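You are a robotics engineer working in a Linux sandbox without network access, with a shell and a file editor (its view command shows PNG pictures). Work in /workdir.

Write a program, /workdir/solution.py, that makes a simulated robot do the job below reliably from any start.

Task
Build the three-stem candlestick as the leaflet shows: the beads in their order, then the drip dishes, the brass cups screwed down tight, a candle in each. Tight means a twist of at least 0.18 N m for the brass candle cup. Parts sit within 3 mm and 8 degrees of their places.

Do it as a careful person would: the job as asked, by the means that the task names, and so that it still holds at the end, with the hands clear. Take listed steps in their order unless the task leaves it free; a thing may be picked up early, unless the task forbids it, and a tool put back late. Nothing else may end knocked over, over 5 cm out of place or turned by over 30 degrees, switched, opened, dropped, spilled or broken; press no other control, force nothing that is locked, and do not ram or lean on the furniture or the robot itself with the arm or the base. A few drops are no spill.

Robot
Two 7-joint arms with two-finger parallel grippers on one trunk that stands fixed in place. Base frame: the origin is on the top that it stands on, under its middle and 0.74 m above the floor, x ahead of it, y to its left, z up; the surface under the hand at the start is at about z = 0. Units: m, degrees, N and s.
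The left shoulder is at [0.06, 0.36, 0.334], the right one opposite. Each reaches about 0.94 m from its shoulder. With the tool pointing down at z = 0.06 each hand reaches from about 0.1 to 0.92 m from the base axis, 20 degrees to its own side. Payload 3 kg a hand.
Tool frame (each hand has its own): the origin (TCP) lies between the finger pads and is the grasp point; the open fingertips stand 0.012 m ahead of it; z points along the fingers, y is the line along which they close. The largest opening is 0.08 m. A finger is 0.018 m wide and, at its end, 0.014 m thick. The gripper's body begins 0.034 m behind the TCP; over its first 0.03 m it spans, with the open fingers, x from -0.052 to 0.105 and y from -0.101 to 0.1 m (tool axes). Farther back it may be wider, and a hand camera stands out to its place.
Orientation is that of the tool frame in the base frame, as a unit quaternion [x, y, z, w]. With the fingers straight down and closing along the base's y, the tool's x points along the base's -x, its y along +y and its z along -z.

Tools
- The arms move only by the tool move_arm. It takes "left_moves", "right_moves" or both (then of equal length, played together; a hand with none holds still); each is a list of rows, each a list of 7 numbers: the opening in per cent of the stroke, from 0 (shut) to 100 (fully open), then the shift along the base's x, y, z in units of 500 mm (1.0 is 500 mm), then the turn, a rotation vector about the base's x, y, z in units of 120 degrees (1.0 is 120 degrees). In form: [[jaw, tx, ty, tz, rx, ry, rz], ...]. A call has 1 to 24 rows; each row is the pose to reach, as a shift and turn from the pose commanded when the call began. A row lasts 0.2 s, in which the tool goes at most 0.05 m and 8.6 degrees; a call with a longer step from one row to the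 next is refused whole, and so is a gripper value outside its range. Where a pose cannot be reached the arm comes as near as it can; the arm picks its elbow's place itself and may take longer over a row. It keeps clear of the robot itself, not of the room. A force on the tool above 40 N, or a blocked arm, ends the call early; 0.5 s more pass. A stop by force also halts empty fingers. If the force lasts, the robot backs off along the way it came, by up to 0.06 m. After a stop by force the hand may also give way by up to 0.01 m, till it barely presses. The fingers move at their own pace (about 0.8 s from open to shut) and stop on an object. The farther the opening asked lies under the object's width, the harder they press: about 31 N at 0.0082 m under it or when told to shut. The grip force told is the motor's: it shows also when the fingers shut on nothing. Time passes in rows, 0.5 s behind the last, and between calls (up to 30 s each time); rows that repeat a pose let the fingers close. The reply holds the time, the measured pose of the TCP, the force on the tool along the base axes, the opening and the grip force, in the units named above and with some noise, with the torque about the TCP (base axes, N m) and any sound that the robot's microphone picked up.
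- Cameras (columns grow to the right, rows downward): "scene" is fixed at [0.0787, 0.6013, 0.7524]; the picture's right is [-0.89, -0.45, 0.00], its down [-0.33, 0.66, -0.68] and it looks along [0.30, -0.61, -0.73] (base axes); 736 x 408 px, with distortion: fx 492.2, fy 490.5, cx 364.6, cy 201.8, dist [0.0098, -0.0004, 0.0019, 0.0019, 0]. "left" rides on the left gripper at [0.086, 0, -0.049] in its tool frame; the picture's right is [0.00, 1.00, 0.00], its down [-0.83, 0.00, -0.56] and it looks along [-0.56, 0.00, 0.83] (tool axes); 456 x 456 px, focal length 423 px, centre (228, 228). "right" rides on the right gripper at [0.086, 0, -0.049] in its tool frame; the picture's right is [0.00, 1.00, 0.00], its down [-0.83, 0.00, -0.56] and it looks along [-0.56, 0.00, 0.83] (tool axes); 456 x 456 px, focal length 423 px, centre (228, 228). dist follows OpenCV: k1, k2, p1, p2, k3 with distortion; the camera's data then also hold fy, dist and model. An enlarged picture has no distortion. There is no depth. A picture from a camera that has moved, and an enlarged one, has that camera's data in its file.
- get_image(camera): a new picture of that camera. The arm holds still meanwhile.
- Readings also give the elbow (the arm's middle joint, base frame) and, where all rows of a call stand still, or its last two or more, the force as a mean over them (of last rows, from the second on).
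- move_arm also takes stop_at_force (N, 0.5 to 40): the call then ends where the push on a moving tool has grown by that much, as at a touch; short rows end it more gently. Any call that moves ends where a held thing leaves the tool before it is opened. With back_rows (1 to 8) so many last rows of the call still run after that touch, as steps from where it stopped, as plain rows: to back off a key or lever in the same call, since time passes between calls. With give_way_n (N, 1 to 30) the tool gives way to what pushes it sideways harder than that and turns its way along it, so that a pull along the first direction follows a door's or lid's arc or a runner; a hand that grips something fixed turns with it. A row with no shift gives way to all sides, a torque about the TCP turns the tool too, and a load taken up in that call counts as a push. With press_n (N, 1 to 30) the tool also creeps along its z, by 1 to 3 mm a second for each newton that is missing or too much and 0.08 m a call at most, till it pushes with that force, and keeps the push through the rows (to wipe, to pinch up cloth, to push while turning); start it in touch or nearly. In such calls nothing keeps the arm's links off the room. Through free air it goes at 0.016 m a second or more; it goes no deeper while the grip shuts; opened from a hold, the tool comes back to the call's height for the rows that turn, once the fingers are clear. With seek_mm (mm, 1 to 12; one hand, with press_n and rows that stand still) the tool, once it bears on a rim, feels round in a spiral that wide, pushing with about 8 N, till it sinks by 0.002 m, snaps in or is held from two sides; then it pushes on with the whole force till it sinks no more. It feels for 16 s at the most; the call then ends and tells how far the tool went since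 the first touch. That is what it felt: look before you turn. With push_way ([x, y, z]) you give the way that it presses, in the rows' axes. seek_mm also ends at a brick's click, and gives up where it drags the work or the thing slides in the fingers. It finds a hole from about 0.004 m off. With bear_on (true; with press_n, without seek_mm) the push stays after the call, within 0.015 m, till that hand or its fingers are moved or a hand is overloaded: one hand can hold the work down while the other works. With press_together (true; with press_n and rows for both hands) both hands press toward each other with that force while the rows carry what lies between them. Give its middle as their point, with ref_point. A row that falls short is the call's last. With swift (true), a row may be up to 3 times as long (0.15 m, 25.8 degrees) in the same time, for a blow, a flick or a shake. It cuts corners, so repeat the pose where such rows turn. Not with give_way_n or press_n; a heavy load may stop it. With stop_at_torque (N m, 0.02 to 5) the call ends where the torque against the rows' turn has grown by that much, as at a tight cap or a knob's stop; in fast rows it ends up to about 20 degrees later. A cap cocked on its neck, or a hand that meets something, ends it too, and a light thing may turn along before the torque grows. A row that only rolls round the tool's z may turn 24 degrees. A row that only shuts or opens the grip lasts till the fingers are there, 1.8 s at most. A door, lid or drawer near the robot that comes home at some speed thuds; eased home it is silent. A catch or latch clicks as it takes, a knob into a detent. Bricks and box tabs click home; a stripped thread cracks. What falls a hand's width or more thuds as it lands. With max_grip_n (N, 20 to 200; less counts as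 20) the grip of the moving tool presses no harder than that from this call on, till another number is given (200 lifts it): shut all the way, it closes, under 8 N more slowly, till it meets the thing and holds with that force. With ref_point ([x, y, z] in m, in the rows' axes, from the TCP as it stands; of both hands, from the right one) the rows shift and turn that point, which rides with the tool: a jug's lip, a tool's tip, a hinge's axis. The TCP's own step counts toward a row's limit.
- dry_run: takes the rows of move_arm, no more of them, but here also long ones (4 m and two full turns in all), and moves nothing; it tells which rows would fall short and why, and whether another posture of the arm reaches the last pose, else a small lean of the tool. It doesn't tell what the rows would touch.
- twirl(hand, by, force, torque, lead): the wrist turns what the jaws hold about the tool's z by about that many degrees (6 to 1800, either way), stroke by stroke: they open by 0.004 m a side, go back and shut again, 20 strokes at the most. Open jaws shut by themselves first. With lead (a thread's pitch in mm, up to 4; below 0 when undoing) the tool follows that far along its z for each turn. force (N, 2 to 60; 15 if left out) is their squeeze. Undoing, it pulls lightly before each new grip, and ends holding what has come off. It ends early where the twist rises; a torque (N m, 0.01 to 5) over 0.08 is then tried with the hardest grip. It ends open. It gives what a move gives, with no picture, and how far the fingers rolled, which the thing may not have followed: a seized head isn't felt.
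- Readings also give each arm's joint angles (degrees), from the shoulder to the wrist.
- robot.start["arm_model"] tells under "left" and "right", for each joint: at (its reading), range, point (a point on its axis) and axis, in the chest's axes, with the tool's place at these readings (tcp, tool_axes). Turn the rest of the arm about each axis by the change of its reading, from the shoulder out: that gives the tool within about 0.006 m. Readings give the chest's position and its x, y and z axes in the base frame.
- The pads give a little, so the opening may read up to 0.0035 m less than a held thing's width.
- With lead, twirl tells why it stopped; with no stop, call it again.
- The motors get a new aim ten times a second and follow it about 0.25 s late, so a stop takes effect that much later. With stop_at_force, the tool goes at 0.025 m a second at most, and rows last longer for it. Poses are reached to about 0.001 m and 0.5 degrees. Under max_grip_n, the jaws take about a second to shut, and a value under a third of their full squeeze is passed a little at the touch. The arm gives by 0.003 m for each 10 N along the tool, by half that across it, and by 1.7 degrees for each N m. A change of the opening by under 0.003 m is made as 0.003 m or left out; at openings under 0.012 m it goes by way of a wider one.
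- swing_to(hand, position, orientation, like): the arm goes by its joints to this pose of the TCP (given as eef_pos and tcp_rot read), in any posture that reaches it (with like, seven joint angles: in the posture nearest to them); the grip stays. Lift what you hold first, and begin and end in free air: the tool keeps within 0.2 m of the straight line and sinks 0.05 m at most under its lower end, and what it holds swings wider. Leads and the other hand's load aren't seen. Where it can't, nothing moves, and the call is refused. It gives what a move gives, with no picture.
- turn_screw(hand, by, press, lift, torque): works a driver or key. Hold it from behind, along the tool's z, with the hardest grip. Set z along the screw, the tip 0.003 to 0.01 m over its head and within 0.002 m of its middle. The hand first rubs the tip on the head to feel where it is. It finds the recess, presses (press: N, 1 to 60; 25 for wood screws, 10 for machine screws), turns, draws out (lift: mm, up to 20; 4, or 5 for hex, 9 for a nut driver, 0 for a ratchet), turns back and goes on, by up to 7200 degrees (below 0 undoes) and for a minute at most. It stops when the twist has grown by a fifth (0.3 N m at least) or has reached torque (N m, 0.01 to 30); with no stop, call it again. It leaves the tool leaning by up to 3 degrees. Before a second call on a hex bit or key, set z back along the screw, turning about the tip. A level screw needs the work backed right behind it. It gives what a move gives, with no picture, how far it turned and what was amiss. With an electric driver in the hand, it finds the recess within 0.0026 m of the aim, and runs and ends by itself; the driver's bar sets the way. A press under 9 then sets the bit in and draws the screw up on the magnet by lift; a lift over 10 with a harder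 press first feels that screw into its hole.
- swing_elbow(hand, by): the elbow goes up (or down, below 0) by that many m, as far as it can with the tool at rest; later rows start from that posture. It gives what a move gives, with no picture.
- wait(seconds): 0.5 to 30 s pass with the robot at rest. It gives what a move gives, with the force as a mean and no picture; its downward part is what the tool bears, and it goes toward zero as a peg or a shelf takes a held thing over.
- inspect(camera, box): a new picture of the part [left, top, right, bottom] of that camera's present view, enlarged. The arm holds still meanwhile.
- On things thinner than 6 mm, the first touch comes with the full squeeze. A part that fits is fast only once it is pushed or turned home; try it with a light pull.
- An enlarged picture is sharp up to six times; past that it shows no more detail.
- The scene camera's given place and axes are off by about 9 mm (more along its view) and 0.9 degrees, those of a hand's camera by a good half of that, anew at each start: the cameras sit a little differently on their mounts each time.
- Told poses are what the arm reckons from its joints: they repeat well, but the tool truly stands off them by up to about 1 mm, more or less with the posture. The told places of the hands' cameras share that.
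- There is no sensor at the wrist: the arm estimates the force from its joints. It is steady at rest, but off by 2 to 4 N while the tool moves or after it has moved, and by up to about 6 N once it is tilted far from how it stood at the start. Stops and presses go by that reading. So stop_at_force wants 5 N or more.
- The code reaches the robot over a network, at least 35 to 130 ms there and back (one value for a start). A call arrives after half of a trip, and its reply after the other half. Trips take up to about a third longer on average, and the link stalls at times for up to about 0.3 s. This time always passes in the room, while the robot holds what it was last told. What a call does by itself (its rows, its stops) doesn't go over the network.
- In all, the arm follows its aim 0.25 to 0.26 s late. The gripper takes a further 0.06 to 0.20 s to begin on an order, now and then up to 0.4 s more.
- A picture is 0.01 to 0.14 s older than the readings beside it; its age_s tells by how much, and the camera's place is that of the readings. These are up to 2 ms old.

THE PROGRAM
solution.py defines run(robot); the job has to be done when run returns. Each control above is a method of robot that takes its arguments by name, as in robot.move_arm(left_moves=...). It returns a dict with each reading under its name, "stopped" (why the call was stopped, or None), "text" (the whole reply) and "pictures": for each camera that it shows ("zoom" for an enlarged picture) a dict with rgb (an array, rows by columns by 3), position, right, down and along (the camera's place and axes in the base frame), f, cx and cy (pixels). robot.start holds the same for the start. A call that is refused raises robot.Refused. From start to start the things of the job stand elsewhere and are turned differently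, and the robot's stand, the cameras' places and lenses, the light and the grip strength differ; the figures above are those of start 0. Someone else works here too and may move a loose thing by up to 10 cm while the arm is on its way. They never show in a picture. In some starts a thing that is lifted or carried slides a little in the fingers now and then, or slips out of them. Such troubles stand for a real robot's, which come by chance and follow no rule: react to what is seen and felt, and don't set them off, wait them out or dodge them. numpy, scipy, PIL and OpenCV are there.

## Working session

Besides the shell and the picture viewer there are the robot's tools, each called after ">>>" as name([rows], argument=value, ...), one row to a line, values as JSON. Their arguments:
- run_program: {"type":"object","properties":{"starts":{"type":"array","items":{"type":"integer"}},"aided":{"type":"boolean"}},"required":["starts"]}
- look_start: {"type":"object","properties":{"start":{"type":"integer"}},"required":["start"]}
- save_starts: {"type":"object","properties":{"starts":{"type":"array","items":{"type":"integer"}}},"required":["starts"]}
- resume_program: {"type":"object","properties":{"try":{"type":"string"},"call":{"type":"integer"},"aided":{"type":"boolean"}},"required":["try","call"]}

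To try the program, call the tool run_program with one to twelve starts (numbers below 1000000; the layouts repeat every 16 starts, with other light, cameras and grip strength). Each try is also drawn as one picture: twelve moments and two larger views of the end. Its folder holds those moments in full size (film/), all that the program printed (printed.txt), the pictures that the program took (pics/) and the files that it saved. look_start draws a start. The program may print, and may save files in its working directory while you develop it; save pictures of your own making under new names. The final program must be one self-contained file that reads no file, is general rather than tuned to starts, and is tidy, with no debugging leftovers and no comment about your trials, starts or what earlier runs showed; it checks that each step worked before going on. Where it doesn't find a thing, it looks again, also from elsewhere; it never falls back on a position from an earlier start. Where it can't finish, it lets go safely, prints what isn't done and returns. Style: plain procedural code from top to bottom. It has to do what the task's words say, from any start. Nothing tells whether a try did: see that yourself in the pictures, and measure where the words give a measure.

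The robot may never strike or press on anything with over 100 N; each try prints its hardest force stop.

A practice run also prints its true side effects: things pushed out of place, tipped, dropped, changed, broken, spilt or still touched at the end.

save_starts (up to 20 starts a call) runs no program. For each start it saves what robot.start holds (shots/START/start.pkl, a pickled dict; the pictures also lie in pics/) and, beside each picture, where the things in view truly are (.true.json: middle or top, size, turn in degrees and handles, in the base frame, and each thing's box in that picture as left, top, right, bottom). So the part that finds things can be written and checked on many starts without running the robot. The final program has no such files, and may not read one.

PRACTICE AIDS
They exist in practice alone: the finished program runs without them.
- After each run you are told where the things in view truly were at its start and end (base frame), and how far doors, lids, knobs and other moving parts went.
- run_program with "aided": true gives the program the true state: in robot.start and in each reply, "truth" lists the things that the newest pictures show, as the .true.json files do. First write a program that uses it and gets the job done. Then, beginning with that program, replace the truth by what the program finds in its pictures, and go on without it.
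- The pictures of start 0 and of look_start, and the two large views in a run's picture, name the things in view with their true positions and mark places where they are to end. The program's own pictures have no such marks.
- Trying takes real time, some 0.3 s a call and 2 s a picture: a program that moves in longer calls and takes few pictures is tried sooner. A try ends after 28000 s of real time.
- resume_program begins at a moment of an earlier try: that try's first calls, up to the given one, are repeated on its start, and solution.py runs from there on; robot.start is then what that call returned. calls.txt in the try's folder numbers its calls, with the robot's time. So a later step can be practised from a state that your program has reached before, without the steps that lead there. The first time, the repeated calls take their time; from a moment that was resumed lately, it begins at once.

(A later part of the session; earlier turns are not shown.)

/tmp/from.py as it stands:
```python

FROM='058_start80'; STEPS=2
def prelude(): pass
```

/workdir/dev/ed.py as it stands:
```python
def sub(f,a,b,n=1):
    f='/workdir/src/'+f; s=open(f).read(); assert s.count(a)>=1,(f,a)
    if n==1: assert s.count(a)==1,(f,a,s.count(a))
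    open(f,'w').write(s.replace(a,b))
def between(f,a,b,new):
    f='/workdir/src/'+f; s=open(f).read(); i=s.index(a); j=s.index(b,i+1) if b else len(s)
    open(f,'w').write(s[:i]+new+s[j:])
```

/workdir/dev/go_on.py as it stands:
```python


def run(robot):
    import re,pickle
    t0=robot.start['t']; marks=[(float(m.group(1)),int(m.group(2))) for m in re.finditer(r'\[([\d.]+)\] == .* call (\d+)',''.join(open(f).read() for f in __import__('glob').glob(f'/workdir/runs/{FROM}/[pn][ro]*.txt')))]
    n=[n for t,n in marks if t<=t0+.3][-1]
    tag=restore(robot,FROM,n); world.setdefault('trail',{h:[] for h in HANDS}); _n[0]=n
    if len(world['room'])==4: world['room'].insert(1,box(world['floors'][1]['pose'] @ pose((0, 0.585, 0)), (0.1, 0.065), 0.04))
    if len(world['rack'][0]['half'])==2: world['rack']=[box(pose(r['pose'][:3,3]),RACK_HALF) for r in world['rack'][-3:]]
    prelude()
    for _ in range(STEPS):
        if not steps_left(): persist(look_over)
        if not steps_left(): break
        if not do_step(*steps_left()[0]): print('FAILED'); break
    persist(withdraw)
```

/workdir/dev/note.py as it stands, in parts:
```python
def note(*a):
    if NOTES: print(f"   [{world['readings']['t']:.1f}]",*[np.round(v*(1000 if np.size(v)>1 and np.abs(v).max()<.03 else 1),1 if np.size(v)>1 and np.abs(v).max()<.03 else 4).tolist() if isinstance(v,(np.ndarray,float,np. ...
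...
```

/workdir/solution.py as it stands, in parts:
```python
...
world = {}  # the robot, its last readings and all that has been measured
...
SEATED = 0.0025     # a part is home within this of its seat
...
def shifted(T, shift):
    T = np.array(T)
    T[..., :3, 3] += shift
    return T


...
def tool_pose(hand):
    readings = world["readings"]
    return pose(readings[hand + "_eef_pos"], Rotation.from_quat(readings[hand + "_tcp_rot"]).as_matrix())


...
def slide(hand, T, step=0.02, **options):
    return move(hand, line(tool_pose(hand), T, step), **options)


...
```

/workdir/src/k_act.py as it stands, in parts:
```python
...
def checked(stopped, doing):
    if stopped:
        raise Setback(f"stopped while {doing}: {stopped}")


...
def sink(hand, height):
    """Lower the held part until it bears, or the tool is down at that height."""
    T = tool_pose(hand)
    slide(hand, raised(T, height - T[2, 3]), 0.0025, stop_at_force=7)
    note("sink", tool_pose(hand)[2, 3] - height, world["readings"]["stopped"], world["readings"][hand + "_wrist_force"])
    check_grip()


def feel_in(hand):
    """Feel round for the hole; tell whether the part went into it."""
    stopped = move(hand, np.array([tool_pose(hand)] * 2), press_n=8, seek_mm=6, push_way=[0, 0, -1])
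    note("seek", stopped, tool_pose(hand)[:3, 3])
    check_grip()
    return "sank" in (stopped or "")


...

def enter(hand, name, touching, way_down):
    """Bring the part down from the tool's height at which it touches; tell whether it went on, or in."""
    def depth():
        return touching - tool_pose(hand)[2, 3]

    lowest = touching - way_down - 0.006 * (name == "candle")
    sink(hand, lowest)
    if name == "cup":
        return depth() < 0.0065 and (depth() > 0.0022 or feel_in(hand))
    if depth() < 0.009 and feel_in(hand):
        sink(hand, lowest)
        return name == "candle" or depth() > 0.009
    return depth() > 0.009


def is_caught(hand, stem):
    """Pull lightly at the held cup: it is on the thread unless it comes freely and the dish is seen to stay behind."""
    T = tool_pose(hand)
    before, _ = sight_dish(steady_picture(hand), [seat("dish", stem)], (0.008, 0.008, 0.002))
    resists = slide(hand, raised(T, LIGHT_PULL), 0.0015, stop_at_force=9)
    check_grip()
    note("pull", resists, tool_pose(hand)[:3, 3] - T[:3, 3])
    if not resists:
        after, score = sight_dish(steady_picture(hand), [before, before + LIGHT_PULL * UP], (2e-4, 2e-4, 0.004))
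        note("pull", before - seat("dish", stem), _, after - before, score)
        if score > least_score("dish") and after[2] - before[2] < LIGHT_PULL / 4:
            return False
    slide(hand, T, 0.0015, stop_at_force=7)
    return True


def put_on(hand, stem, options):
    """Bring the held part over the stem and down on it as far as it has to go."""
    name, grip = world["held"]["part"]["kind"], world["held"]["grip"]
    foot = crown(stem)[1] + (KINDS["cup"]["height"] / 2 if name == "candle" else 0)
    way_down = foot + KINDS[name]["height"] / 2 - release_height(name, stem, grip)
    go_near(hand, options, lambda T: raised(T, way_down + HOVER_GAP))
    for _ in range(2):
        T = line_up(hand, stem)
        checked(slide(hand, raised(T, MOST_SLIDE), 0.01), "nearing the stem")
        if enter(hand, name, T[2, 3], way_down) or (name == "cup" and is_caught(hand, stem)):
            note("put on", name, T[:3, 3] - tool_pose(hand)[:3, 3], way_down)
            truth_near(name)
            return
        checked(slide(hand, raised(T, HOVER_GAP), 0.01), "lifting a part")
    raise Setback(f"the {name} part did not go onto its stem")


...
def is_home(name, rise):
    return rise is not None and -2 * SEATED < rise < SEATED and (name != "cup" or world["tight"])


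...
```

```bash
cd /workdir; grep -n -E "sink|seek" runs/063*/notes.txt runs/064*/notes.txt | grep -B1 -A2 seek | cut -c1-230 | head -150
```

```text
runs/063_start100/notes.txt:431:   [1341.9] sink 0.0059 stopped in row 15 (right hand): the force on the tool changed by as much as was asked; the commanded pose now lies on the row's line, as far along as the tool got [0.1, 1.4, 
runs/063_start100/notes.txt:432:   [1345.3] seek stopped in row 2 (right hand): it sank and bears again, or is held from two sides; the commanded pose is now the measured one [0.3854, -0.0507, 0.1654]
runs/063_start100/notes.txt:456:   [1516.0] sink 0.0058 stopped in row 23 (left hand): the force on the tool changed by as much as was asked; the commanded pose now lies on the row's line, as far along as the tool got [0.4, -2.4, 
runs/063_start100/notes.txt:471:   [1553.6] sink 0.0057 stopped in row 23 (left hand): the force on the tool changed by as much as was asked; the commanded pose now lies on the row's line, as far along as the tool got [0.3, -3.2, 
--
runs/063_start102/notes.txt:474:   [1464.7] sink 0.0079 stopped in row 15 (right hand): the force on the tool changed by as much as was asked; the commanded pose now lies on the row's line, as far along as the tool got [-2.4, 0.9,
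runs/063_start102/notes.txt:475:   [1473.0] seek stopped in row 2 (right hand): it sank and bears again, or is held from two sides; the commanded pose is now the measured one [0.3837, -0.0496, 0.1636]
runs/063_start102/notes.txt:499:   [1650.2] sink 0.0059 stopped in row 23 (left hand): the force on the tool changed by as much as was asked; the commanded pose now lies on the row's line, as far along as the tool got [1.2, 0.7, -
runs/063_start102/notes.txt:515:   [1691.8] sink 0.0056 stopped in row 23 (left hand): the force on the tool changed by as much as was asked; the commanded pose now lies on the row's line, as far along as the tool got [-0.5, 0.0, 
--
runs/063_start103/notes.txt:132:   [353.6] sink 0.0483 stopped in row 11 (left hand): the force on the tool changed by as much as was asked; the commanded pose now lies on the row's line, as far along as the tool got [-0.5, 1.0, -
runs/063_start103/notes.txt:133:   [361.4] seek stopped in row 2 (left hand): it sank and bears again, or is held from two sides; the commanded pose is now the measured one [0.335, 0.0908, 0.088]
runs/063_start103/notes.txt:134:   [362.6] sink 0.0002 None [-0.3, 2.4, 0.9]
runs/063_start103/notes.txt:167:   [465.3] sink -0.0006 None [1.2, -2.8, 2.4]
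--
runs/063_start103/notes.txt:290:   [824.8] sink 0.0124 stopped in row 15 (right hand): the force on the tool changed by as much as was asked; the commanded pose now lies on the row's line, as far along as the tool got [-0.1, -1.8,
runs/063_start103/notes.txt:291:   [842.7] seek None [0.334, -0.0018, 0.1425]
runs/063_start103/notes.txt:350:   [1005.5] sink 0.0048 stopped in row 16 (left hand): the force on the tool changed by as much as was asked; the commanded pose now lies on the row's line, as far along as the tool got [0.9, 3.5, 0
runs/063_start103/notes.txt:397:   [1213.5] sink 0.0047 stopped in row 15 (right hand): the force on the tool changed by as much as was asked; the commanded pose now lies on the row's line, as far along as the tool got [2.4, -1.8,
--
runs/063_start95/notes.txt:184:   [485.4] sink 0.044 stopped in row 12 (right hand): the force on the tool changed by as much as was asked; the commanded pose now lies on the row's line, as far along as the tool got [0.2, -3.2, -1
runs/063_start95/notes.txt:185:   [494.8] seek stopped in row 2 (right hand): it sank and bears again, or is held from two sides; the commanded pose is now the measured one [0.3842, -0.0406, 0.0962]
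runs/063_start95/notes.txt:186:   [495.6] sink -0.0 None [-1.4, -1.0, -0.4]
runs/063_start95/notes.txt:201:   [530.6] sink -0.0001 None [-0.9, -0.9, -1.0]
--
runs/063_start95/notes.txt:418:   [1337.9] sink 0.0062 stopped in row 16 (left hand): the force on the tool changed by as much as was asked; the commanded pose now lies on the row's line, as far along as the tool got [0.4, 2.3, 2.
runs/063_start95/notes.txt:419:   [1342.1] seek stopped in row 2 (left hand): it sank and bears again, or is held from two sides; the commanded pose is now the measured one [0.3838, 0.0499, 0.1651]
runs/063_start95/notes.txt:443:   [1500.8] sink 0.0062 stopped in row 23 (left hand): the force on the tool changed by as much as was asked; the commanded pose now lies on the row's line, as far along as the tool got [-0.5, 1.2, 3
runs/063_start95/notes.txt:459:   [1542.5] sink 0.0057 stopped in row 22 (left hand): the force on the tool changed by as much as was asked; the commanded pose now lies on the row's line, as far along as the tool got [0.3, 0.1, 3.
--
runs/063_start98/notes.txt:437:   [1461.1] sink 0.0059 stopped in row 15 (left hand): the force on the tool changed by as much as was asked; the commanded pose now lies on the row's line, as far along as the tool got [-1.6, 0.7, 3
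runs/063_start98/notes.txt:438:   [1467.1] seek stopped in row 2 (left hand): it sank and bears again, or is held from two sides; the commanded pose is now the measured one [0.3849, -0.0007, 0.1655]
runs/063_start98/notes.txt:462:   [1635.4] sink 0.0061 stopped in row 22 (left hand): the force on the tool changed by as much as was asked; the commanded pose now lies on the row's line, as far along as the tool got [-1.2, 1.8, 0
runs/063_start98/notes.txt:477:   [1678.0] sink 0.006 stopped in row 23 (left hand): the force on the tool changed by as much as was asked; the commanded pose now lies on the row's line, as far along as the tool got [-1.2, 0.1, 1.
--
runs/064_start104/notes.txt:190:   [600.9] sink 0.0438 stopped in row 12 (right hand): the force on the tool changed by as much as was asked; the commanded pose now lies on the row's line, as far along as the tool got [0.8, -0.9, 
runs/064_start104/notes.txt:191:   [609.0] seek stopped in row 2 (right hand): it sank and bears again, or is held from two sides; the commanded pose is now the measured one [0.3862, -0.2403, 0.096]
runs/064_start104/notes.txt:192:   [609.8] sink -0.0002 None [0.1, 0.1, 0.4]
runs/064_start104/notes.txt:205:   [653.0] sink -0.0001 stopped in row 24 (right hand): the force on the tool changed by as much as was asked; the commanded pose now lies on the row's line, as far along as the tool got [0.6, -0.3,
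--
runs/064_start104/notes.txt:412:   [1505.8] sink 0.0058 stopped in row 15 (right hand): the force on the tool changed by as much as was asked; the commanded pose now lies on the row's line, as far along as the tool got [0.2, 1.0, 
runs/064_start104/notes.txt:413:   [1512.0] seek stopped in row 2 (right hand): it sank and bears again, or is held from two sides; the commanded pose is now the measured one [0.3854, -0.1497, 0.1652]
runs/064_start104/notes.txt:435:   [1692.6] sink 0.006 stopped in row 23 (left hand): the force on the tool changed by as much as was asked; the commanded pose now lies on the row's line, as far along as the tool got [-0.6, 1.3, 3
runs/064_start104/notes.txt:448:   [1743.2] sink 0.0059 stopped in row 23 (left hand): the force on the tool changed by as much as was asked; the commanded pose now lies on the row's line, as far along as the tool got [-0.2, 0.8, 
--
runs/064_start105/notes.txt:131:   [392.1] sink 0.0486 stopped in row 11 (left hand): the force on the tool changed by as much as was asked; the commanded pose now lies on the row's line, as far along as the tool got [0.3, 2.7, -1
runs/064_start105/notes.txt:132:   [400.9] seek stopped in row 2 (left hand): the force on the tool passed its limit at 40 N (the readings are from after the stop); the commanded pose is now the measured one [0.3857, 0.0401, 0.088
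runs/064_start105/notes.txt:146:   [442.1] sink 0.0004 None [-0.5, -0.1, 0.4]
runs/064_start105/notes.txt:160:   [480.8] sink 0.0001 None [1.2, 0.1, -0.5]
--
runs/064_start105/notes.txt:186:   [560.9] sink 0.0467 stopped in row 11 (left hand): the force on the tool changed by as much as was asked; the commanded pose now lies on the row's line, as far along as the tool got [1.4, 2.7, -2
runs/064_start105/notes.txt:187:   [568.1] seek stopped in row 2 (left hand): it sank and bears again, or is held from two sides; the commanded pose is now the measured one [0.3844, -0.049, 0.1063]
runs/064_start105/notes.txt:188:   [569.2] sink -0.0004 None [0.7, 1.5, -2.0]
runs/064_start105/notes.txt:201:   [612.6] sink -0.0001 None [2.5, 2.6, -0.4]
--
runs/064_start106/notes.txt:213:   [653.6] sink 0.0473 stopped in row 11 (right hand): the force on the tool changed by as much as was asked; the commanded pose now lies on the row's line, as far along as the tool got [-0.7, -1.2,
runs/064_start106/notes.txt:214:   [658.1] seek stopped in row 2 (right hand): the force on the tool passed its limit at 40 N (the readings are from after the stop); the commanded pose is now the measured one [0.386, -0.0496, 0.10
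runs/064_start106/notes.txt:227:   [701.3] sink 0.0003 None [0.3, 0.3, 1.6]
runs/064_start106/notes.txt:240:   [752.1] sink -0.0002 None [0.4, -0.3, -0.3]
--
runs/064_start106/notes.txt:363:   [1292.4] sink 0.0066 stopped in row 15 (right hand): the force on the tool changed by as much as was asked; the commanded pose now lies on the row's line, as far along as the tool got [-1.6, -0.1
runs/064_start106/notes.txt:364:   [1309.6] seek None [0.3872, 0.0385, 0.1466]
runs/064_start106/notes.txt:420:   [1586.9] sink 0.0054 stopped in row 15 (left hand): the force on the tool changed by as much as was asked; the commanded pose now lies on the row's line, as far along as the tool got [1.0, 0.9, -
runs/064_start106/notes.txt:442:   [1747.7] sink 0.006 stopped in row 23 (left hand): the force on the tool changed by as much as was asked; the commanded pose now lies on the row's line, as far along as the tool got [0.5, 2.7, 0.
--
runs/064_start108/notes.txt:340:   [1171.8] sink 0.0077 stopped in row 14 (right hand): the force on the tool changed by as much as was asked; the commanded pose now lies on the row's line, as far along as the tool got [0.0, 2.0, 
runs/064_start108/notes.txt:341:   [1181.2] seek stopped in row 2 (right hand): it sank and bears again, or is held from two sides; the commanded pose is now the measured one [0.3858, -0.1403, 0.1454]
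runs/064_start108/notes.txt:395:   [1449.7] sink 0.0049 stopped in row 16 (right hand): the force on the tool changed by as much as was asked; the commanded pose now lies on the row's line, as far along as the tool got [-0.4, 1.3,
runs/064_start108/notes.txt:440:   [1665.6] sink 0.0059 stopped in row 15 (right hand): the force on the tool changed by as much as was asked; the commanded pose now lies on the row's line, as far along as the tool got [-1.1, 1.4,
runs/064_start108/notes.txt:441:   [1671.7] seek stopped in row 2 (right hand): it sank and bears again, or is held from two sides; the commanded pose is now the measured one [0.3837, -0.0509, 0.1652]
runs/064_start108/notes.txt:463:   [1843.5] sink 0.0059 stopped in row 23 (left hand): the force on the tool changed by as much as was asked; the commanded pose now lies on the row's line, as far along as the tool got [0.3, -0.8, 
runs/064_start108/notes.txt:476:   [1889.6] sink 0.006 stopped in row 23 (left hand): the force on the tool changed by as much as was asked; the commanded pose now lies on the row's line, as far along as the tool got [1.0, -3.4, -
--
runs/064_start111/notes.txt:398:   [1449.6] sink 0.0072 stopped in row 15 (right hand): the force on the tool changed by as much as was asked; the commanded pose now lies on the row's line, as far along as the tool got [2.7, -0.9,
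runs/064_start111/notes.txt:399:   [1455.3] seek stopped in row 2 (right hand): it sank and bears again, or is held from two sides; the commanded pose is now the measured one [0.3852, 0.0495, 0.1661]
runs/064_start111/notes.txt:421:   [1612.3] sink 0.0058 stopped in row 23 (right hand): the force on the tool changed by as much as was asked; the commanded pose now lies on the row's line, as far along as the tool got [-0.9, 1.9,
runs/064_start111/notes.txt:434:   [1664.5] sink 0.0058 stopped in row 23 (left hand): the force on the tool changed by as much as was asked; the commanded pose now lies on the row's line, as far along as the tool got [0.8, 0.2, 3
--
runs/064_start113/notes.txt:379:   [1391.2] sink 0.006 stopped in row 15 (right hand): the force on the tool changed by as much as was asked; the commanded pose now lies on the row's line, as far along as the tool got [0.9, 1.3, -
runs/064_start113/notes.txt:380:   [1396.9] seek stopped in row 2 (right hand): it sank and bears again, or is held from two sides; the commanded pose is now the measured one [0.3842, -0.0502, 0.1654]
runs/064_start113/notes.txt:402:   [1564.2] sink 0.006 stopped in row 23 (left hand): the force on the tool changed by as much as was asked; the commanded pose now lies on the row's line, as far along as the tool got [-0.1, 0.7, 1
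runs/064_start113/notes.txt:415:   [1609.0] sink 0.0056 stopped in row 23 (left hand): the force on the tool changed by as much as was asked; the commanded pose now lies on the row's line, as far along as the tool got [-0.6, 0.7, 
--
runs/064_start114/notes.txt:171:   [542.6] sink 0.0469 stopped in row 12 (right hand): the force on the tool changed by as much as was asked; the commanded pose now lies on the row's line, as far along as the tool got [-2.0, 0.8, 
runs/064_start114/notes.txt:172:   [546.8] seek stopped in row 2 (right hand): the force on the tool passed its limit at 40 N (the readings are from after the stop); the commanded pose is now the measured one [0.3849, -0.0005, 0.1
runs/064_start114/notes.txt:186:   [584.7] sink -0.0002 None [0.0, -0.1, -1.5]
runs/064_start114/notes.txt:212:   [663.5] sink -0.0 None [-0.7, 1.0, 0.6]
```

```bash
cd /workdir; for s in 063_start103:132 063_start95:184 064_start104:190 064_start105:131 064_start105:186 064_start106:213 064_start114:171; do r=${s%:*}; n=${s#*:}; echo "--- $r"; sed -n "$((n-8)),$((n+6))p" runs/$r/notes.txt | sed -e 's/stopped in row.*as far along as the tool got/STOP/' | cut -c1-260; done
```

```text
--- 063_start103
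   [327.9] plan green [0.4314, 0.2952, 0.029] [0.0, 0.0, 1.0] left 0.0 0.0 0.2504 2
   [336.1] last look green [-0.0, 0.3, 0.0] 1.4383 0.7126
   [336.1]      off truth [0.3, 0.5, 0.0] true tilt 0
   [341.7] grip 0.0349 [0.1, 0.1, 0.1]
   [341.7]      truth in hand [0.4, 0.3, -0.0] tilt 0 expected 0.1146
   [346.6] drift [-12.0, -1.0, 13.0, -0.0, 5.0, 1.0, -4.0]
   [349.6] crown 2 tip [1.0, -0.4, 0.0] 0.7549
   [349.6]      truth in hand [0.0, -0.2, 0.6] tilt 0 expected 0.162
   [353.6] sink 0.0483 STOP [-0.5, 1.0, -0.8]
   [361.4] seek stopped in row 2 (left hand): it sank and bears again, or is held from two sides; the commanded pose is now the measured one [0.335, 0.0908, 0.088]
   [362.6] sink 0.0002 None [-0.3, 2.4, 0.9]
   [362.6] put on green [0.0006, -0.0011, 0.0502] 0.0504
   [362.6]      truth [0.335, 0.091, 0.089] 151.0 0
   [363.6] NEWPOS 294 green barrel bead [0.335, 0.091, 0.059] 151.0 0
   [372.5] seated green [0.7, 0.4, 0.0] 0.9342 0.7952
--- 063_start95
   [469.0] last look blue [-1.0, -0.2, -0.0] 0.7348 0.5623
   [469.0]      off truth [-1.0, 0.2, -0.0] true tilt 0
   [474.5] grip 0.0405 [0.6, 0.4, 0.3]
   [474.5]      truth in hand [0.9, -0.8, -0.0] tilt 0 expected 0.1146
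   [478.0] drift [-2.0, -0.0, 2.0, 0.0, -0.0, 0.0, 0.0]
   [479.2] drift [-4.0, -0.0, 4.0, 0.0, -1.0, 0.0, 0.0]
   [481.2] crown 0 tip [-0.4, 0.7, -0.0] 0.7405
   [481.2]      truth in hand [1.5, -0.0, -0.2] tilt 0 expected 0.162
   [485.4] sink 0.044 STOP [0.2, -3.2, -1.3]
   [494.8] seek stopped in row 2 (right hand): it sank and bears again, or is held from two sides; the commanded pose is now the measured one [0.3842, -0.0406, 0.0962]
   [495.6] sink -0.0 None [-1.4, -1.0, -0.4]
   [495.6] put on blue [0.0008, 0.0, 0.046] 0.046
   [495.6]      truth [0.384, -0.041, 0.092] -86.0 0
   [504.3] seated blue [-1.1, 0.2, 0.1] 0.2843 0.6137
   [504.3]      off truth [-0.2, 0.3, 0.1] true tilt 0
--- 064_start104
   [575.7] == advance blue 0 call 406
   [575.7] plan blue [0.4421, -0.3546, 0.028] [0.0, 0.0, 1.0] right 0.0 0.0 0.4567 0
   [583.8] last look blue [-0.1, 0.3, -0.0] 0.1647 0.6406
   [583.8]      off truth [0.0, 0.6, -0.0] true tilt 0
   [589.9] grip 0.0405 [0.5, 0.5, 0.3]
   [589.9]      truth in hand [0.5, -0.1, -0.0] tilt 0 expected 0.5727
   [596.4] crown 0 tip [0.0, -0.2, -0.0] 0.7042
   [596.4]      truth in hand [0.3, 0.1, 0.2] tilt 0 expected 0.2292
   [600.9] sink 0.0438 STOP [0.8, -0.9, -1.1]
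   [609.0] seek stopped in row 2 (right hand): it sank and bears again, or is held from two sides; the commanded pose is now the measured one [0.3862, -0.2403, 0.096]
   [609.8] sink -0.0002 None [0.1, 0.1, 0.4]
   [609.8] put on blue [-0.0003, 0.0006, 0.0462] 0.046
   [609.8]      truth [0.386, -0.24, 0.092] -66.0 0
   [619.1] seated blue [0.8, -0.7, 0.3] 0.4081 0.6606
   [619.1]      off truth [0.2, -0.0, 0.3] true tilt 0
--- 064_start105
   [356.1] == advance green 2 call 262
   [356.1] plan green [0.5607, 0.2537, 0.017] [0.0, 0.0, 1.0] left 0.0 0.0 0.7405 2
   [373.9] last look green [-0.7, -0.1, -0.0] 0.8657 0.5436
   [373.9]      off truth [-0.0, -0.4, -0.0] true tilt 180
   [379.8] grip 0.0352 [0.0, 0.2, -0.4]
   [379.8]      truth in hand [0.1, 0.2, -0.0] tilt 180 expected 0.0
   [387.7] crown 2 tip [-0.4, -0.2, 0.0] 0.7249
   [387.7]      truth in hand [0.0, -0.0, 0.3] tilt 180 expected 0.413
   [392.1] sink 0.0486 STOP [0.3, 2.7, -1.1]
   [400.9] seek stopped in row 2 (left hand): the force on the tool passed its limit at 40 N (the readings are from after the stop); the commanded pose is now the measured one [0.3857, 0.0401, 0.0881]
   [400.9] put on green [-0.001, -0.0002, 0.0558] 0.0509
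   [400.9]      truth [0.386, 0.04, 0.083] 169.0 180
   [402.0] NEWPOS 286 green barrel bead [0.386, 0.04, 0.059] 168.0 180
   [411.4] seated green [0.4, 0.1, -0.1] 0.9927 0.7643
   [411.4]      off truth [-0.5, 0.1, -0.1] true tilt 180
--- 064_start105
   [527.5] == advance yellow 1 call 386
   [527.5] plan yellow [0.4864, -0.2946, 0.027] [0.0, 0.0, 1.0] left 0.0 0.0 0.0955 1
   [536.4] last look yellow [0.4, -0.4, -0.0] 1.5265 0.8903
   [536.4]      off truth [-0.2, -0.1, -0.0] true tilt 0
   [542.3] grip 0.0297 [0.2, 0.4, -0.0]
   [542.3]      truth in hand [-0.8, -0.2, 0.0] tilt 0 expected 0.4133
   [556.7] crown 1 tip [0.2, 0.3, 0.0] 0.7041
   [556.7]      truth in hand [-0.3, -0.1, -0.2] tilt 0 expected 0.2293
   [560.9] sink 0.0467 STOP [1.4, 2.7, -2.6]
   [568.1] seek stopped in row 2 (left hand): it sank and bears again, or is held from two sides; the commanded pose is now the measured one [0.3844, -0.049, 0.1063]
   [569.2] sink -0.0004 None [0.7, 1.5, -2.0]
   [569.2] put on yellow [0.0005, -0.0008, 0.0489] 0.0485
   [569.2]      truth [0.385, -0.049, 0.106] 56.0 1
   [579.6] seated yellow [0.6, 0.1, 0.5] 0.2264 0.8972
   [579.6]      off truth [-0.5, 0.1, 0.5] true tilt 0
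--- 064_start106
   [627.7] == advance yellow 1 call 446
   [627.7] plan yellow [0.4749, -0.3288, 0.027] [0.0, 0.0, 1.0] right 0.0 0.0 0.0781 1
   [634.5] last look yellow [0.1, -0.1, -0.0] 0.978 0.9066
   [634.5]      off truth [-0.0, 0.1, -0.0] true tilt 0
   [640.3] grip 0.0292 [-0.8, 0.6, -0.5]
   [640.3]      truth in hand [0.2, 0.3, 0.0] tilt 0 expected 0.4724
   [649.5] crown 1 tip [0.3, -0.2, 0.0] 0.754
   [649.5]      truth in hand [-0.8, -0.1, -0.4] tilt 0 expected 0.1146
   [653.6] sink 0.0473 STOP [-0.7, -1.2, 4.0]
   [658.1] seek stopped in row 2 (right hand): the force on the tool passed its limit at 40 N (the readings are from after the stop); the commanded pose is now the measured one [0.386, -0.0496, 0.1063]
   [658.1] put on yellow [0.0003, -0.0001, 0.0537] 0.049
   [658.1]      truth [0.385, -0.049, 0.101] -172.0 1
   [669.6] seated yellow [0.7, -0.4, 0.6] 0.189 0.9475
   [669.6]      off truth [-0.1, -0.2, 0.6] true tilt 0
   [669.6] == advance orange 1 call 478
--- 064_start114
   [514.5] == advance purple 1 call 366
   [514.5] plan purple [0.385, 0.1781, 0.028] [0.0, 0.0, 1.0] right 0.0 0.0 0.0566 1
   [522.1] last look purple [0.7, -0.3, -0.0] 0.459 0.7999
   [522.1]      off truth [0.7, -0.2, -0.0] true tilt 0
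   [528.0] grip 0.0429 [0.3, -0.1, 0.4]
   [528.0]      truth in hand [-0.7, 0.4, 0.0] tilt 0 expected 0.324
   [538.5] crown 1 tip [0.4, 0.3, -0.0] 0.7289
   [538.5]      truth in hand [0.1, 0.1, -0.1] tilt 0 expected 0.1621
   [542.6] sink 0.0469 STOP [-2.0, 0.8, -0.7]
   [546.8] seek stopped in row 2 (right hand): the force on the tool passed its limit at 40 N (the readings are from after the stop); the commanded pose is now the measured one [0.3849, -0.0005, 0.1064]
   [546.8] put on purple [0.0003, 0.0005, 0.0537] 0.0491
   [546.8]      truth [0.386, 0.0, 0.102] 122.0 0
   [547.8] NEWPOS 390 purple spindle bead [0.385, 0.0, 0.058] 122.0 0
   [557.1] seated purple [0.6, -0.1, 0.1] 0.4178 0.6607
   [557.1]      off truth [0.6, -0.3, 0.1] true tilt 0
```

```bash
cd /workdir; cat dev/resume.sh; cat dev/live.py | head -120; cat dev/note.py | head -80
```

```text
#!/bin/bash
# resume.sh run time steps [prelude.py] : builds solution.py to go on from the dump at that time; prints the call number
cd /workdir; printf "\nFROM='$1'; STEPS=$3\ndef prelude(): pass\n" > /tmp/from.py
dev/build.sh solution.py dev/note.py dev/live.py dev/probe_head.py /tmp/from.py $4 dev/go_on.py
awk -v t=$2 '$2<=t+0.25 {l=$0} END {print l}' runs/$1/calls.txt


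import pickle as _pk
_call,_advance,_recover=call,advance,recover
_seen=[]; _n=[0]
def call(control,**a):
    _n[0]+=1
    r=_call(control,**a)
    if control in('move_arm','swing_to','twirl'):
        h=a.get('hand') or ('left' if 'left_moves' in a else 'right')
        print(_n[0],r['t'],control,h,r[h+'_eef_pos'],r[h+'_joint angles'],r[h+'_grip_width'],r[h+'_wrist_force'],r['stopped'],('LIKE',np.round(a['like'],1).tolist()) if 'like' in a else '',file=open('moves.txt','a'))
    txt=r.get('text','')
    if 'sound' in txt or 'heard' in txt: note('SOUND',[l for l in txt.split('\n') if 'sound' in l or 'heard' in l])
    for o in r.get('truth',[]):
        c=np.array(o.get('centre',(9,9,9)))
        if min(np.linalg.norm(c-tool_pose(h)[:3,3]) for h in HANDS)<.045 and world['held']: continue
        if not any(n==o['name'] and np.linalg.norm(c-p)<.004 for n,p in _seen):
            if world['readings']['t']>60 and c[2]<.07 or any(n==o['name'] for n,_ in _seen) and not any(k in o['name'] for k in('bead','dish','cup','red candle')): note('NEWPOS',_n[0],o['name'],o['centre'],o.get('yaw'),o.get('tilt'))
            _seen.append((o['name'],c))
    return r
def _dump(tag):
    _pk.dump((_n[0],tag,{k:v for k,v in world.items() if k not in('robot','readings')}),open('worlds.pkl','ab'))
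    note('==',*tag,'call',_n[0])
def advance(n,s): _dump(('advance',n,s)); return _advance(n,s)
def recover(n,s): _dump(('recover',n,s)); return _recover(n,s)

_print=print
def print(*a,**k):
    _print(*a,**k)
    if 'file' not in k: _print(f"[{world['readings']['t']:.1f}] ***",*a,file=open('notes.txt','a'))


def note(*a):
    if NOTES: print(f"   [{world['readings']['t']:.1f}]",*[np.round(v*(1000 if np.size(v)>1 and np.abs(v).max()<.03 else 1),1 if np.size(v)>1 and np.abs(v).max()<.03 else 4).tolist() if isinstance(v,(np.ndarray,float,np.floating)) else v for v in a],file=open('notes.txt','a'))
NOTES=True
NAMES=dict(green='green',blue='blue',purple='purple',yellow='yellow',orange='orange d',dish='dish',cup='cup',candle='red candle',base='base')
def nearest_truth(k,p):
    C=[o for o in world['readings'].get('truth',[]) if NAMES[k] in o['name'] and 'rack' not in o['name']]
    return min(C,key=lambda o:np.linalg.norm(o['centre']-p)) if C else None
def truth_in_hand():
    h=world['held']; T=tool_pose(h['hand']); o=nearest_truth(h['part']['kind'],T[:3,3])
    if o: note('     truth in hand',(np.linalg.inv(T)@np.r_[o['centre'],1])[:3]-h['grip'][:3,3],'tilt',o.get('tilt'),'expected',angle_between((T@h['grip'])[:3,2],UP))
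def truth_near(k):
    o=nearest_truth(k,tool_pose(world['working hand'])[:3,3])
    if o: note('     truth',o['centre'],o.get('yaw'),o.get('tilt'))
def truth_of(k,c):
    o=nearest_truth(k,c)
    if o: note('     off truth',c-np.array(o['centre']),'true tilt',o.get('tilt'))
```

```bash
cd /workdir; grep -n "MOST_SLIDE\b.*=\|HOVER_GAP.*=\|LIGHT_PULL.*=\|OFF_STEM.*=\|APPROACH.*= " src/*.py | head; sed -n 1,30p src/j_plan.py; cat dev/ed.py; cat dev/go_on.py dev/probe_head.py; cat dev/build.sh dev/final.sh
```

```text
src/j_plan.py:6:APPROACH = 0.04     # the straight stretch before and after a grip
src/j_plan.py:10:OFF_STEM = 0.06     # a lift that takes any held part off its stem
src/j_plan.py:11:MOST_SLIDE = 0.03   # how far a part may have slid down in the fingers
src/j_plan.py:12:LIGHT_PULL = 0.008  # a lift that shows whether a cup has caught its thread
src/j_plan.py:14:HOVER_GAP = 0.04    # between a held part and its stem while both are looked at
src/k_act.py:108:    checked(slide(hand, backed(T, MOST_SLIDE), 0.004, stop_at_force=8), "lowering a part")
src/k_act.py:184:    resists = slide(hand, raised(T, LIGHT_PULL), 0.0015, stop_at_force=9)


# ------------------------------------------------------------------ planning

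EASY = 5            # a plan that costs less than this needs no second thought
APPROACH = 0.04     # the straight stretch before and after a grip
JAW_PLAY = 0.012    # how much wider than a part the fingers open
DEEP_GRIP, SHALLOW_GRIP = 0.0045, 0.008
FIRST_TURN = 160    # degrees that a cup is turned before the fingers first let go of it
OFF_STEM = 0.06     # a lift that takes any held part off its stem
MOST_SLIDE = 0.03   # how far a part may have slid down in the fingers
LIGHT_PULL = 0.008  # a lift that shows whether a cup has caught its thread
DRAG = 0.06         # how far a dish is drawn out of a corner
HOVER_GAP = 0.04    # between a held part and its stem while both are looked at


def grip_depth(name):
    """How far ahead of the TCP a part is held; a thin one farther, or the fingertips would meet what it lies on."""
    return SHALLOW_GRIP if name == "candle" else DEEP_GRIP


def grip_for(name, slant):
    """The part's pose in the tool frame, such that it is upright when the tool leans by `slant`."""
    toward_hand = GRIP_OFF_MIDDLE.get(name, 0) * (1 if abs(slant) <= 90 else -1)
    rotation = tool_rotation(0, -slant)
    return pose(grip_depth(name) * UP - toward_hand * rotation[:, 2], rotation)


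def slant_of(grip):
    return np.degrees(np.arctan2(grip[0, 2], -grip[2, 2]))
def sub(f,a,b,n=1):
    f='/workdir/src/'+f; s=open(f).read(); assert s.count(a)>=1,(f,a)
    if n==1: assert s.count(a)==1,(f,a,s.count(a))
    open(f,'w').write(s.replace(a,b))
def between(f,a,b,new):
    f='/workdir/src/'+f; s=open(f).read(); i=s.index(a); j=s.index(b,i+1) if b else len(s)
    open(f,'w').write(s[:i]+new+s[j:])


def run(robot):
    import re,pickle
    t0=robot.start['t']; marks=[(float(m.group(1)),int(m.group(2))) for m in re.finditer(r'\[([\d.]+)\] == .* call (\d+)',''.join(open(f).read() for f in __import__('glob').glob(f'/workdir/runs/{FROM}/[pn][ro]*.txt')))]
    n=[n for t,n in marks if t<=t0+.3][-1]
    tag=restore(robot,FROM,n); world.setdefault('trail',{h:[] for h in HANDS}); _n[0]=n
    if len(world['room'])==4: world['room'].insert(1,box(world['floors'][1]['pose'] @ pose((0, 0.585, 0)), (0.1, 0.065), 0.04))
    if len(world['rack'][0]['half'])==2: world['rack']=[box(pose(r['pose'][:3,3]),RACK_HALF) for r in world['rack'][-3:]]
    prelude()
    for _ in range(STEPS):
        if not steps_left(): persist(look_over)
        if not steps_left(): break
        if not do_step(*steps_left()[0]): print('FAILED'); break
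    persist(withdraw)


def restore(robot,run,call_no):
    import pickle
    f=open(f'/workdir/runs/{run}/worlds.pkl','rb'); last=None
    try:
        while True:
            n,tag,w=pickle.load(f)
            if n<=call_no: last=(n,tag,w)
    except EOFError: pass
    world.update(last[2]); world.update(robot=robot,readings=robot.start)
    print('restored',last[0],last[1])
    return last[1]
def tail():
    t=world['readings']['text']; return t[t.find('chest axes'):].split('\n',1)[-1] if 'chest axes' in t else t
#!/bin/bash
# usage: build.sh out extra-files...
cd /workdir; out=$1; shift; cat src/[a-y]_*.py "$@" > $out
#!/bin/bash
# final build: the source without the notes
cd /workdir; cat src/[a-y]_*.py | grep -vE '^\s*(note\(|truth_)' | python3 -c "
import sys,re
s=sys.stdin.read()
s=re.sub(r'\n{4,}','\n\n\n',s)
s=re.sub(r'\n+(# -{3,})',r'\n\n\n\1',s)
open('${1:-solution.py}','w').write(s.rstrip()+'\n')"
```

```bash
cd /workdir; cat > /tmp/e1.py <<'EOF'
import sys; sys.path.insert(0,'dev')
from ed import *
sub('j_plan.py','''HOVER_GAP = 0.04    # between a held part and its stem while both are looked at
''','''HOVER_GAP = 0.04    # between a held part and its stem while both are looked at
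NUDGE = 0.0012      # a shift to the side that frees a part which catches on the stem's tip
''')
between('k_act.py','def enter(','def is_caught(','''def enter(hand, name, T, way_down):
    """Bring the part down from the tool's pose at which it touches; tell whether it went on, or in."""
    def depth():
        return T[2, 3] - tool_pose(hand)[2, 3]

    lowest = T[2, 3] - way_down - 0.006 * (name == "candle")
    sink(hand, lowest)
    if name == "cup":
        return depth() < 0.0065 and (depth() > 0.0022 or feel_in(hand))
    for x, y in ((1, 0), (-1, 0), (0, 1), (0, -1)):
        if depth() < 0.009:
            checked(slide(hand, shifted(T, (x * NUDGE, y * NUDGE, 0.003 - min(depth(), 0))), 0.004), "lifting a part")
            sink(hand, lowest)
    if depth() < 0.009 and feel_in(hand):
        sink(hand, lowest)
        return name == "candle" or depth() > 0.009
    return depth() > 0.009


''')
sub('k_act.py','enter(hand, name, T[2, 3], way_down)','enter(hand, name, T, way_down)')
sub('k_act.py','-2 * SEATED < rise < SEATED','-3 * SEATED < rise < SEATED')
EOF
python3 /tmp/e1.py
cat > dev/miss.py <<'EOF'

_line_up=line_up; _k=[0]
def line_up(hand,stem):
    T=_line_up(hand,stem); _k[0]+=1; a=_k[0]*2.4; r=(0.0012,0.0017,0.0022)[_k[0]%3]
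    if world['held']['part']['kind']=='cup': return T
    note('MISS',np.array([r*np.cos(a),r*np.sin(a)]))
    return shifted(T,(r*np.cos(a),r*np.sin(a),0))
EOF
dev/build.sh solution.py dev/note.py dev/live.py dev/miss.py; python3 -c "import solution"
```

```text
(no output)
```

>>> run_program(starts=[105,114], aided=true)

```text
start 105: the program ran to its end; ended at 1626 s after 935 calls; force stops 0; side effects: none; picture: runs/065_start105/film.png
truly, at the start (base frame, m): green barrel bead middle [0.56, 0.254, 0.017], turned 179.0 degrees; blue round bead middle [0.359, -0.261, 0.028], turned -163.0 degrees; drip dish middle [0.217, -0.179, 0.02], turned -76.0 degrees; purple spindle bead middle [0.375, 0.14, 0.028], turned -90.0 degrees; yellow drum bead middle [0.487, -0.295, 0.027], turned -114.0 degrees; orange disc bead middle [0.375, 0.22, 0.023], turned -90.0 degrees; drip dish middle [0.175, 0.125, 0.008], turned 11.0 degrees; green barrel bead middle [0.475, -0.079, 0.029], turned -76.0 degrees; blue round bead middle [0.482, 0.084, 0.028], turned -154.0 degrees; drip dish middle [0.279, -0.073, 0.02], turned -103.0 degrees; red candle middle [0.28, -0.225, 0.053], turned -90.0 degrees; red candle middle [0.28, -0.275, 0.053], turned -90.0 degrees; red candle middle [0.28, -0.325, 0.053], turned -90.0 degrees; brass candle cup middle [0.27, 0.062, 0.026], turned -63.0 degrees; brass candle cup middle [0.326, 0.295, 0.014], turned -37.0 degrees; brass candle cup middle [0.311, 0.228, 0.026], turned 3.0 degrees
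truly, at the end (base frame, m): green barrel bead middle [0.386, 0.039, 0.059], turned 166.0 degrees; blue round bead middle [0.381, -0.141, 0.092], turned -154.0 degrees; drip dish middle [0.383, -0.05, 0.134], turned 72.0 degrees; purple spindle bead middle [0.384, -0.05, 0.058], turned -90.0 degrees; yellow drum bead middle [0.383, -0.051, 0.089], turned 54.0 degrees; orange disc bead middle [0.383, -0.051, 0.115], turned -141.0 degrees; drip dish middle [0.386, 0.039, 0.116], turned -30.0 degrees; green barrel bead middle [0.381, -0.14, 0.059], turned 65.0 degrees; blue round bead middle [0.386, 0.039, 0.092], turned -175.0 degrees; drip dish middle [0.381, -0.14, 0.116], turned 126.0 degrees; red candle middle [0.38, -0.14, 0.169], turned -151.0 degrees; red candle middle [0.385, 0.04, 0.169], turned 10.0 degrees; red candle middle [0.383, -0.05, 0.187], turned -159.0 degrees; brass candle cup middle [0.381, -0.14, 0.131], turned 77.0 degrees; brass candle cup middle [0.383, -0.05, 0.149], turned -177.0 degrees; brass candle cup middle [0.386, 0.04, 0.131], turned 13.0 degrees

start 114: the program ran to its end; ended at 1763 s after 1033 calls; force stops 0; side effects: none; picture: runs/065_start114/film.png
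truly, at the start (base frame, m): green barrel bead middle [0.485, 0.258, 0.029], turned 21.0 degrees; blue round bead middle [0.483, -0.131, 0.028], turned -158.0 degrees; drip dish middle [0.217, 0.094, 0.02], turned 36.0 degrees; purple spindle bead middle [0.385, 0.178, 0.028], turned -118.0 degrees; yellow drum bead middle [0.415, -0.313, 0.027], turned -163.0 degrees; orange disc bead middle [0.374, 0.31, 0.023], turned -173.0 degrees; drip dish middle [0.236, 0.0, 0.02], turned -113.0 degrees; green barrel bead middle [0.518, -0.024, 0.018], turned 90.0 degrees; blue round bead middle [0.527, 0.164, 0.02], turned -55.0 degrees; drip dish middle [0.172, -0.174, 0.008], turned 127.0 degrees; red candle middle [0.28, -0.175, 0.053], turned -90.0 degrees; red candle middle [0.28, -0.225, 0.053], turned -90.0 degrees; red candle middle [0.28, -0.275, 0.053], turned -90.0 degrees; brass candle cup middle [0.313, 0.147, 0.026], turned 32.0 degrees; brass candle cup middle [0.314, 0.356, 0.017], turned 92.0 degrees; brass candle cup middle [0.227, 0.288, 0.026], turned -6.0 degrees
truly, at the end (base frame, m): green barrel bead middle [0.384, -0.09, 0.059], turned -80.0 degrees; blue round bead middle [0.384, -0.09, 0.092], turned -139.0 degrees; drip dish middle [0.385, 0.09, 0.116], turned 6.0 degrees; purple spindle bead middle [0.385, 0.0, 0.058], turned 121.0 degrees; yellow drum bead middle [0.385, 0.0, 0.089], turned -93.0 degrees; orange disc bead middle [0.385, -0.001, 0.115], turned 47.0 degrees; drip dish middle [0.384, -0.091, 0.116], turned -114.0 degrees; green barrel bead middle [0.385, 0.089, 0.059], turned -47.0 degrees; blue round bead middle [0.385, 0.089, 0.092], turned 125.0 degrees; drip dish middle [0.385, -0.001, 0.134], turned -144.0 degrees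; red candle middle [0.384, -0.09, 0.169], turned -50.0 degrees; red candle middle [0.385, 0.089, 0.169], turned -80.0 degrees; red candle middle [0.385, 0.0, 0.187], turned 50.0 degrees; brass candle cup middle [0.386, 0.09, 0.131], turned -126.0 degrees; brass candle cup middle [0.384, -0.09, 0.131], turned 137.0 degrees; brass candle cup middle [0.385, 0.0, 0.149], turned 117.0 degrees
```

```bash
cd /workdir; for r in 065_start105 065_start114; do echo == $r; grep -E "MISS|sink|seek|put on|\*\*\*|pull" runs/$r/notes.txt | sed -e 's/stopped in row.*as far along as the tool got/STOP/' | cut -c1-150; done
```

```text
== 065_start105
   [334.3] MISS [-1.3, 1.1]
   [341.0] sink 0.013 STOP [1.9, -2.1, -1.2]
   [341.0] put on green [-0.0011, -0.0002, 0.0378] 0.0508
   [381.1] MISS [0.2, -2.2]
   [386.3] sink 0.0342 STOP [-1.5, 6.2, -0.8]
   [386.3] put on green [-0.3, -0.7, 16.3] 0.0505
   [419.4] MISS [0.7, 1.0]
   [426.2] sink 0.001 None [-2.0, 0.7, 0.0]
   [426.2] put on purple [0.0006, 0.0007, 0.0479] 0.0489
   [457.7] MISS [-1.7, -0.3]
   [463.3] sink 0.0247 STOP [2.6, 1.4, 0.3]
   [463.3] put on blue [-0.5, 0.0, 21.3] 0.046
   [492.7] MISS [1.9, -1.2]
   [499.5] sink -0.0003 None [-1.9, 6.8, -0.2]
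   [499.5] put on blue [0.0014, -0.0004, 0.0463] 0.046
   [539.3] MISS [-0.3, 1.2]
   [546.2] sink 0.0013 None [3.1, -1.8, -0.2]
   [546.2] put on yellow [0.0, 0.0009, 0.047] 0.0483
   [582.1] MISS [-0.8, -1.5]
   [588.2] sink 0.0148 STOP [2.6, 2.4, -1.0]
   [588.2] put on orange [0.3, -0.7, 21.2] 0.036
   [625.8] MISS [2.1, 0.8]
   [631.1] sink 0.0127 STOP [1.7, 2.4, -0.3]
   [633.4] sink 0.0144 STOP [0.0, 1.2, 0.4]
   [636.5] sink -0.0001 None [1.4, 1.0, -0.6]
   [636.5] put on dish [1.0, 0.3, 14.1] 0.014
   [679.0] MISS [-1.1, 0.5]
   [684.8] sink 0.0002 None [-1.2, -0.2, -1.0]
   [684.8] put on dish [-0.7, -0.8, 13.8] 0.014
   [732.0] MISS [0.7, -1.5]
   [736.9] sink 0.0128 STOP [-0.5, 0.9, 0.2]
   [739.4] sink 0.0126 STOP [-2.0, 1.0, -1.0]
   [741.9] sink 0.0124 STOP [0.8, 2.7, -2.2]
   [745.0] sink 0.0006 None [-0.8, 0.9, 0.1]
   [745.0] put on dish [0.6, -1.2, 13.4] 0.014
   [855.0] sink 0.0048 STOP [0.4, 3.5, -0.6]
   [855.0] put on cup [-0.0, 0.4, 3.2] 0.008
   [1076.9] sink 0.0048 STOP [-1.3, -0.2, -0.4]
   [1076.9] put on cup [-0.0, -0.9, 3.2] 0.008
   [1324.3] sink 0.0055 STOP [-0.8, 1.5, -4.1]
   [1324.3] put on cup [-0.6, -0.5, 2.5] 0.008
   [1490.5] MISS [-1.3, 1.8]
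   [1497.4] sink 0.006 STOP [1.0, -2.7, -1.2]
   [1497.4] put on candle [-0.7, 0.7, 20.0] 0.02
   [1537.0] MISS [-0.2, -1.2]
   [1543.9] sink 0.006 STOP [0.5, 2.1, -0.5]
   [1543.9] put on candle [-1.3, -0.2, 20.0] 0.02
   [1583.8] MISS [1.3, 1.1]
   [1590.5] sink 0.0061 STOP [-2.5, 0.7, 2.0]
   [1590.5] put on candle [0.7, -0.0, 19.9] 0.02
== 065_start114
   [330.3] MISS [-1.3, 1.1]
   [336.9] sink 0.0003 None [1.4, -3.0, 0.0]
   [336.9] put on green [-0.0005, 0.0006, 0.0499] 0.0502
   [488.3] MISS [0.2, -2.2]
   [494.9] sink 0.0003 None [-2.0, 4.4, -1.7]
   [494.9] put on green [-0.0, -0.0012, 0.0498] 0.0501
   [528.5] MISS [0.7, 1.0]
   [532.8] sink 0.0478 STOP [-0.8, -0.5, -2.7]
   [535.0] sink 0.0503 STOP [-0.5, -0.7, -0.5]
   [541.0] sink 0.0002 None [0.9, -0.2, -0.1]
   [541.0] put on purple [0.0012, 0.0006, 0.0497] 0.0499
   [571.0] MISS [-1.7, -0.3]
   [575.4] sink 0.0448 STOP [1.9, 1.7, -1.6]
   [580.4] sink 0.012 STOP [0.5, 0.2, -1.1]
   [580.4] put on blue [-0.0012, -0.0006, 0.034] 0.046
   [652.5] MISS [1.9, -1.2]
   [656.8] sink 0.0443 STOP [0.0, 1.8, -0.2]
   [660.3] sink 0.0313 STOP [-3.8, 2.4, -0.1]
   [660.3] put on blue [0.6, -0.7, 14.7] 0.046
   [690.8] MISS [-0.3, 1.2]
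   [697.3] sink -0.0002 None [0.3, -1.6, 0.1]
   [697.3] put on yellow [-0.0001, 0.0003, 0.0486] 0.0484
   [731.3] MISS [-0.8, -1.5]
   [738.0] sink 0.0002 None [-0.9, 1.1, 1.7]
   [738.0] put on orange [0.0002, -0.0008, 0.0358] 0.036
   [769.0] MISS [2.1, 0.8]
   [773.7] sink 0.0132 STOP [-0.3, 0.7, -1.2]
   [775.9] sink 0.0142 STOP [-0.9, 1.8, 0.8]
   [778.2] sink 0.0123 STOP [0.5, 0.3, -1.8]
   [780.4] sink 0.0137 STOP [0.0, 0.1, -0.6]
   [782.7] sink 0.014 STOP [0.6, -0.3, 0.2]
   [786.2] seek stopped in row 2 (right hand): it sank and bears again, or is held from two sides; the commanded pose is now the measured one [0.3855,
   [787.0] sink 0.0002 None [1.4, -1.3, -0.1]
   [787.0] put on dish [1.4, 1.4, 13.8] 0.014
   [814.5] MISS [-1.1, 0.5]
   [819.9] sink 0.0004 None [0.6, 0.1, 1.1]
   [819.9] put on dish [-0.0, 0.0, 13.6] 0.014
   [862.2] MISS [0.7, -1.5]
   [867.5] sink 0.0001 None [-0.2, -0.3, 0.5]
   [867.5] put on dish [0.1, -0.6, 13.9] 0.014
   [924.7] sink 0.0051 STOP [-0.7, 0.1, 1.0]
   [924.7] put on cup [0.3, 0.1, 2.9] 0.008
   [1191.9] sink 0.0049 STOP [-1.6, 0.9, 0.5]
   [1191.9] put on cup [-0.3, -0.2, 3.1] 0.008
   [1465.0] sink 0.0054 STOP [1.9, -0.5, -0.3]
   [1465.0] put on cup [-0.5, -0.1, 2.6] 0.008
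   [1628.6] MISS [-1.3, 1.8]
   [1635.1] sink 0.006 STOP [0.0, -1.2, 0.9]
   [1635.1] put on candle [-1.2, 0.1, 20.0] 0.02
   [1671.3] MISS [-0.2, -1.2]
   [1676.3] sink 0.0203 STOP [2.7, 1.7, -1.7]
   [1679.2] sink 0.0221 STOP [1.4, 1.3, -0.6]
   [1681.4] sink 0.0257 STOP [-0.9, -1.2, -1.8]
   [1685.3] sink 0.0055 STOP [0.8, -1.0, 0.6]
   [1685.3] put on candle [-0.3, -0.9, 20.5] 0.02
   [1722.8] MISS [1.3, 1.1]
   [1729.2] sink 0.0055 STOP [-0.2, -0.5, -1.6]
   [1729.2] put on candle [1.0, 0.6, 20.5] 0.02
```

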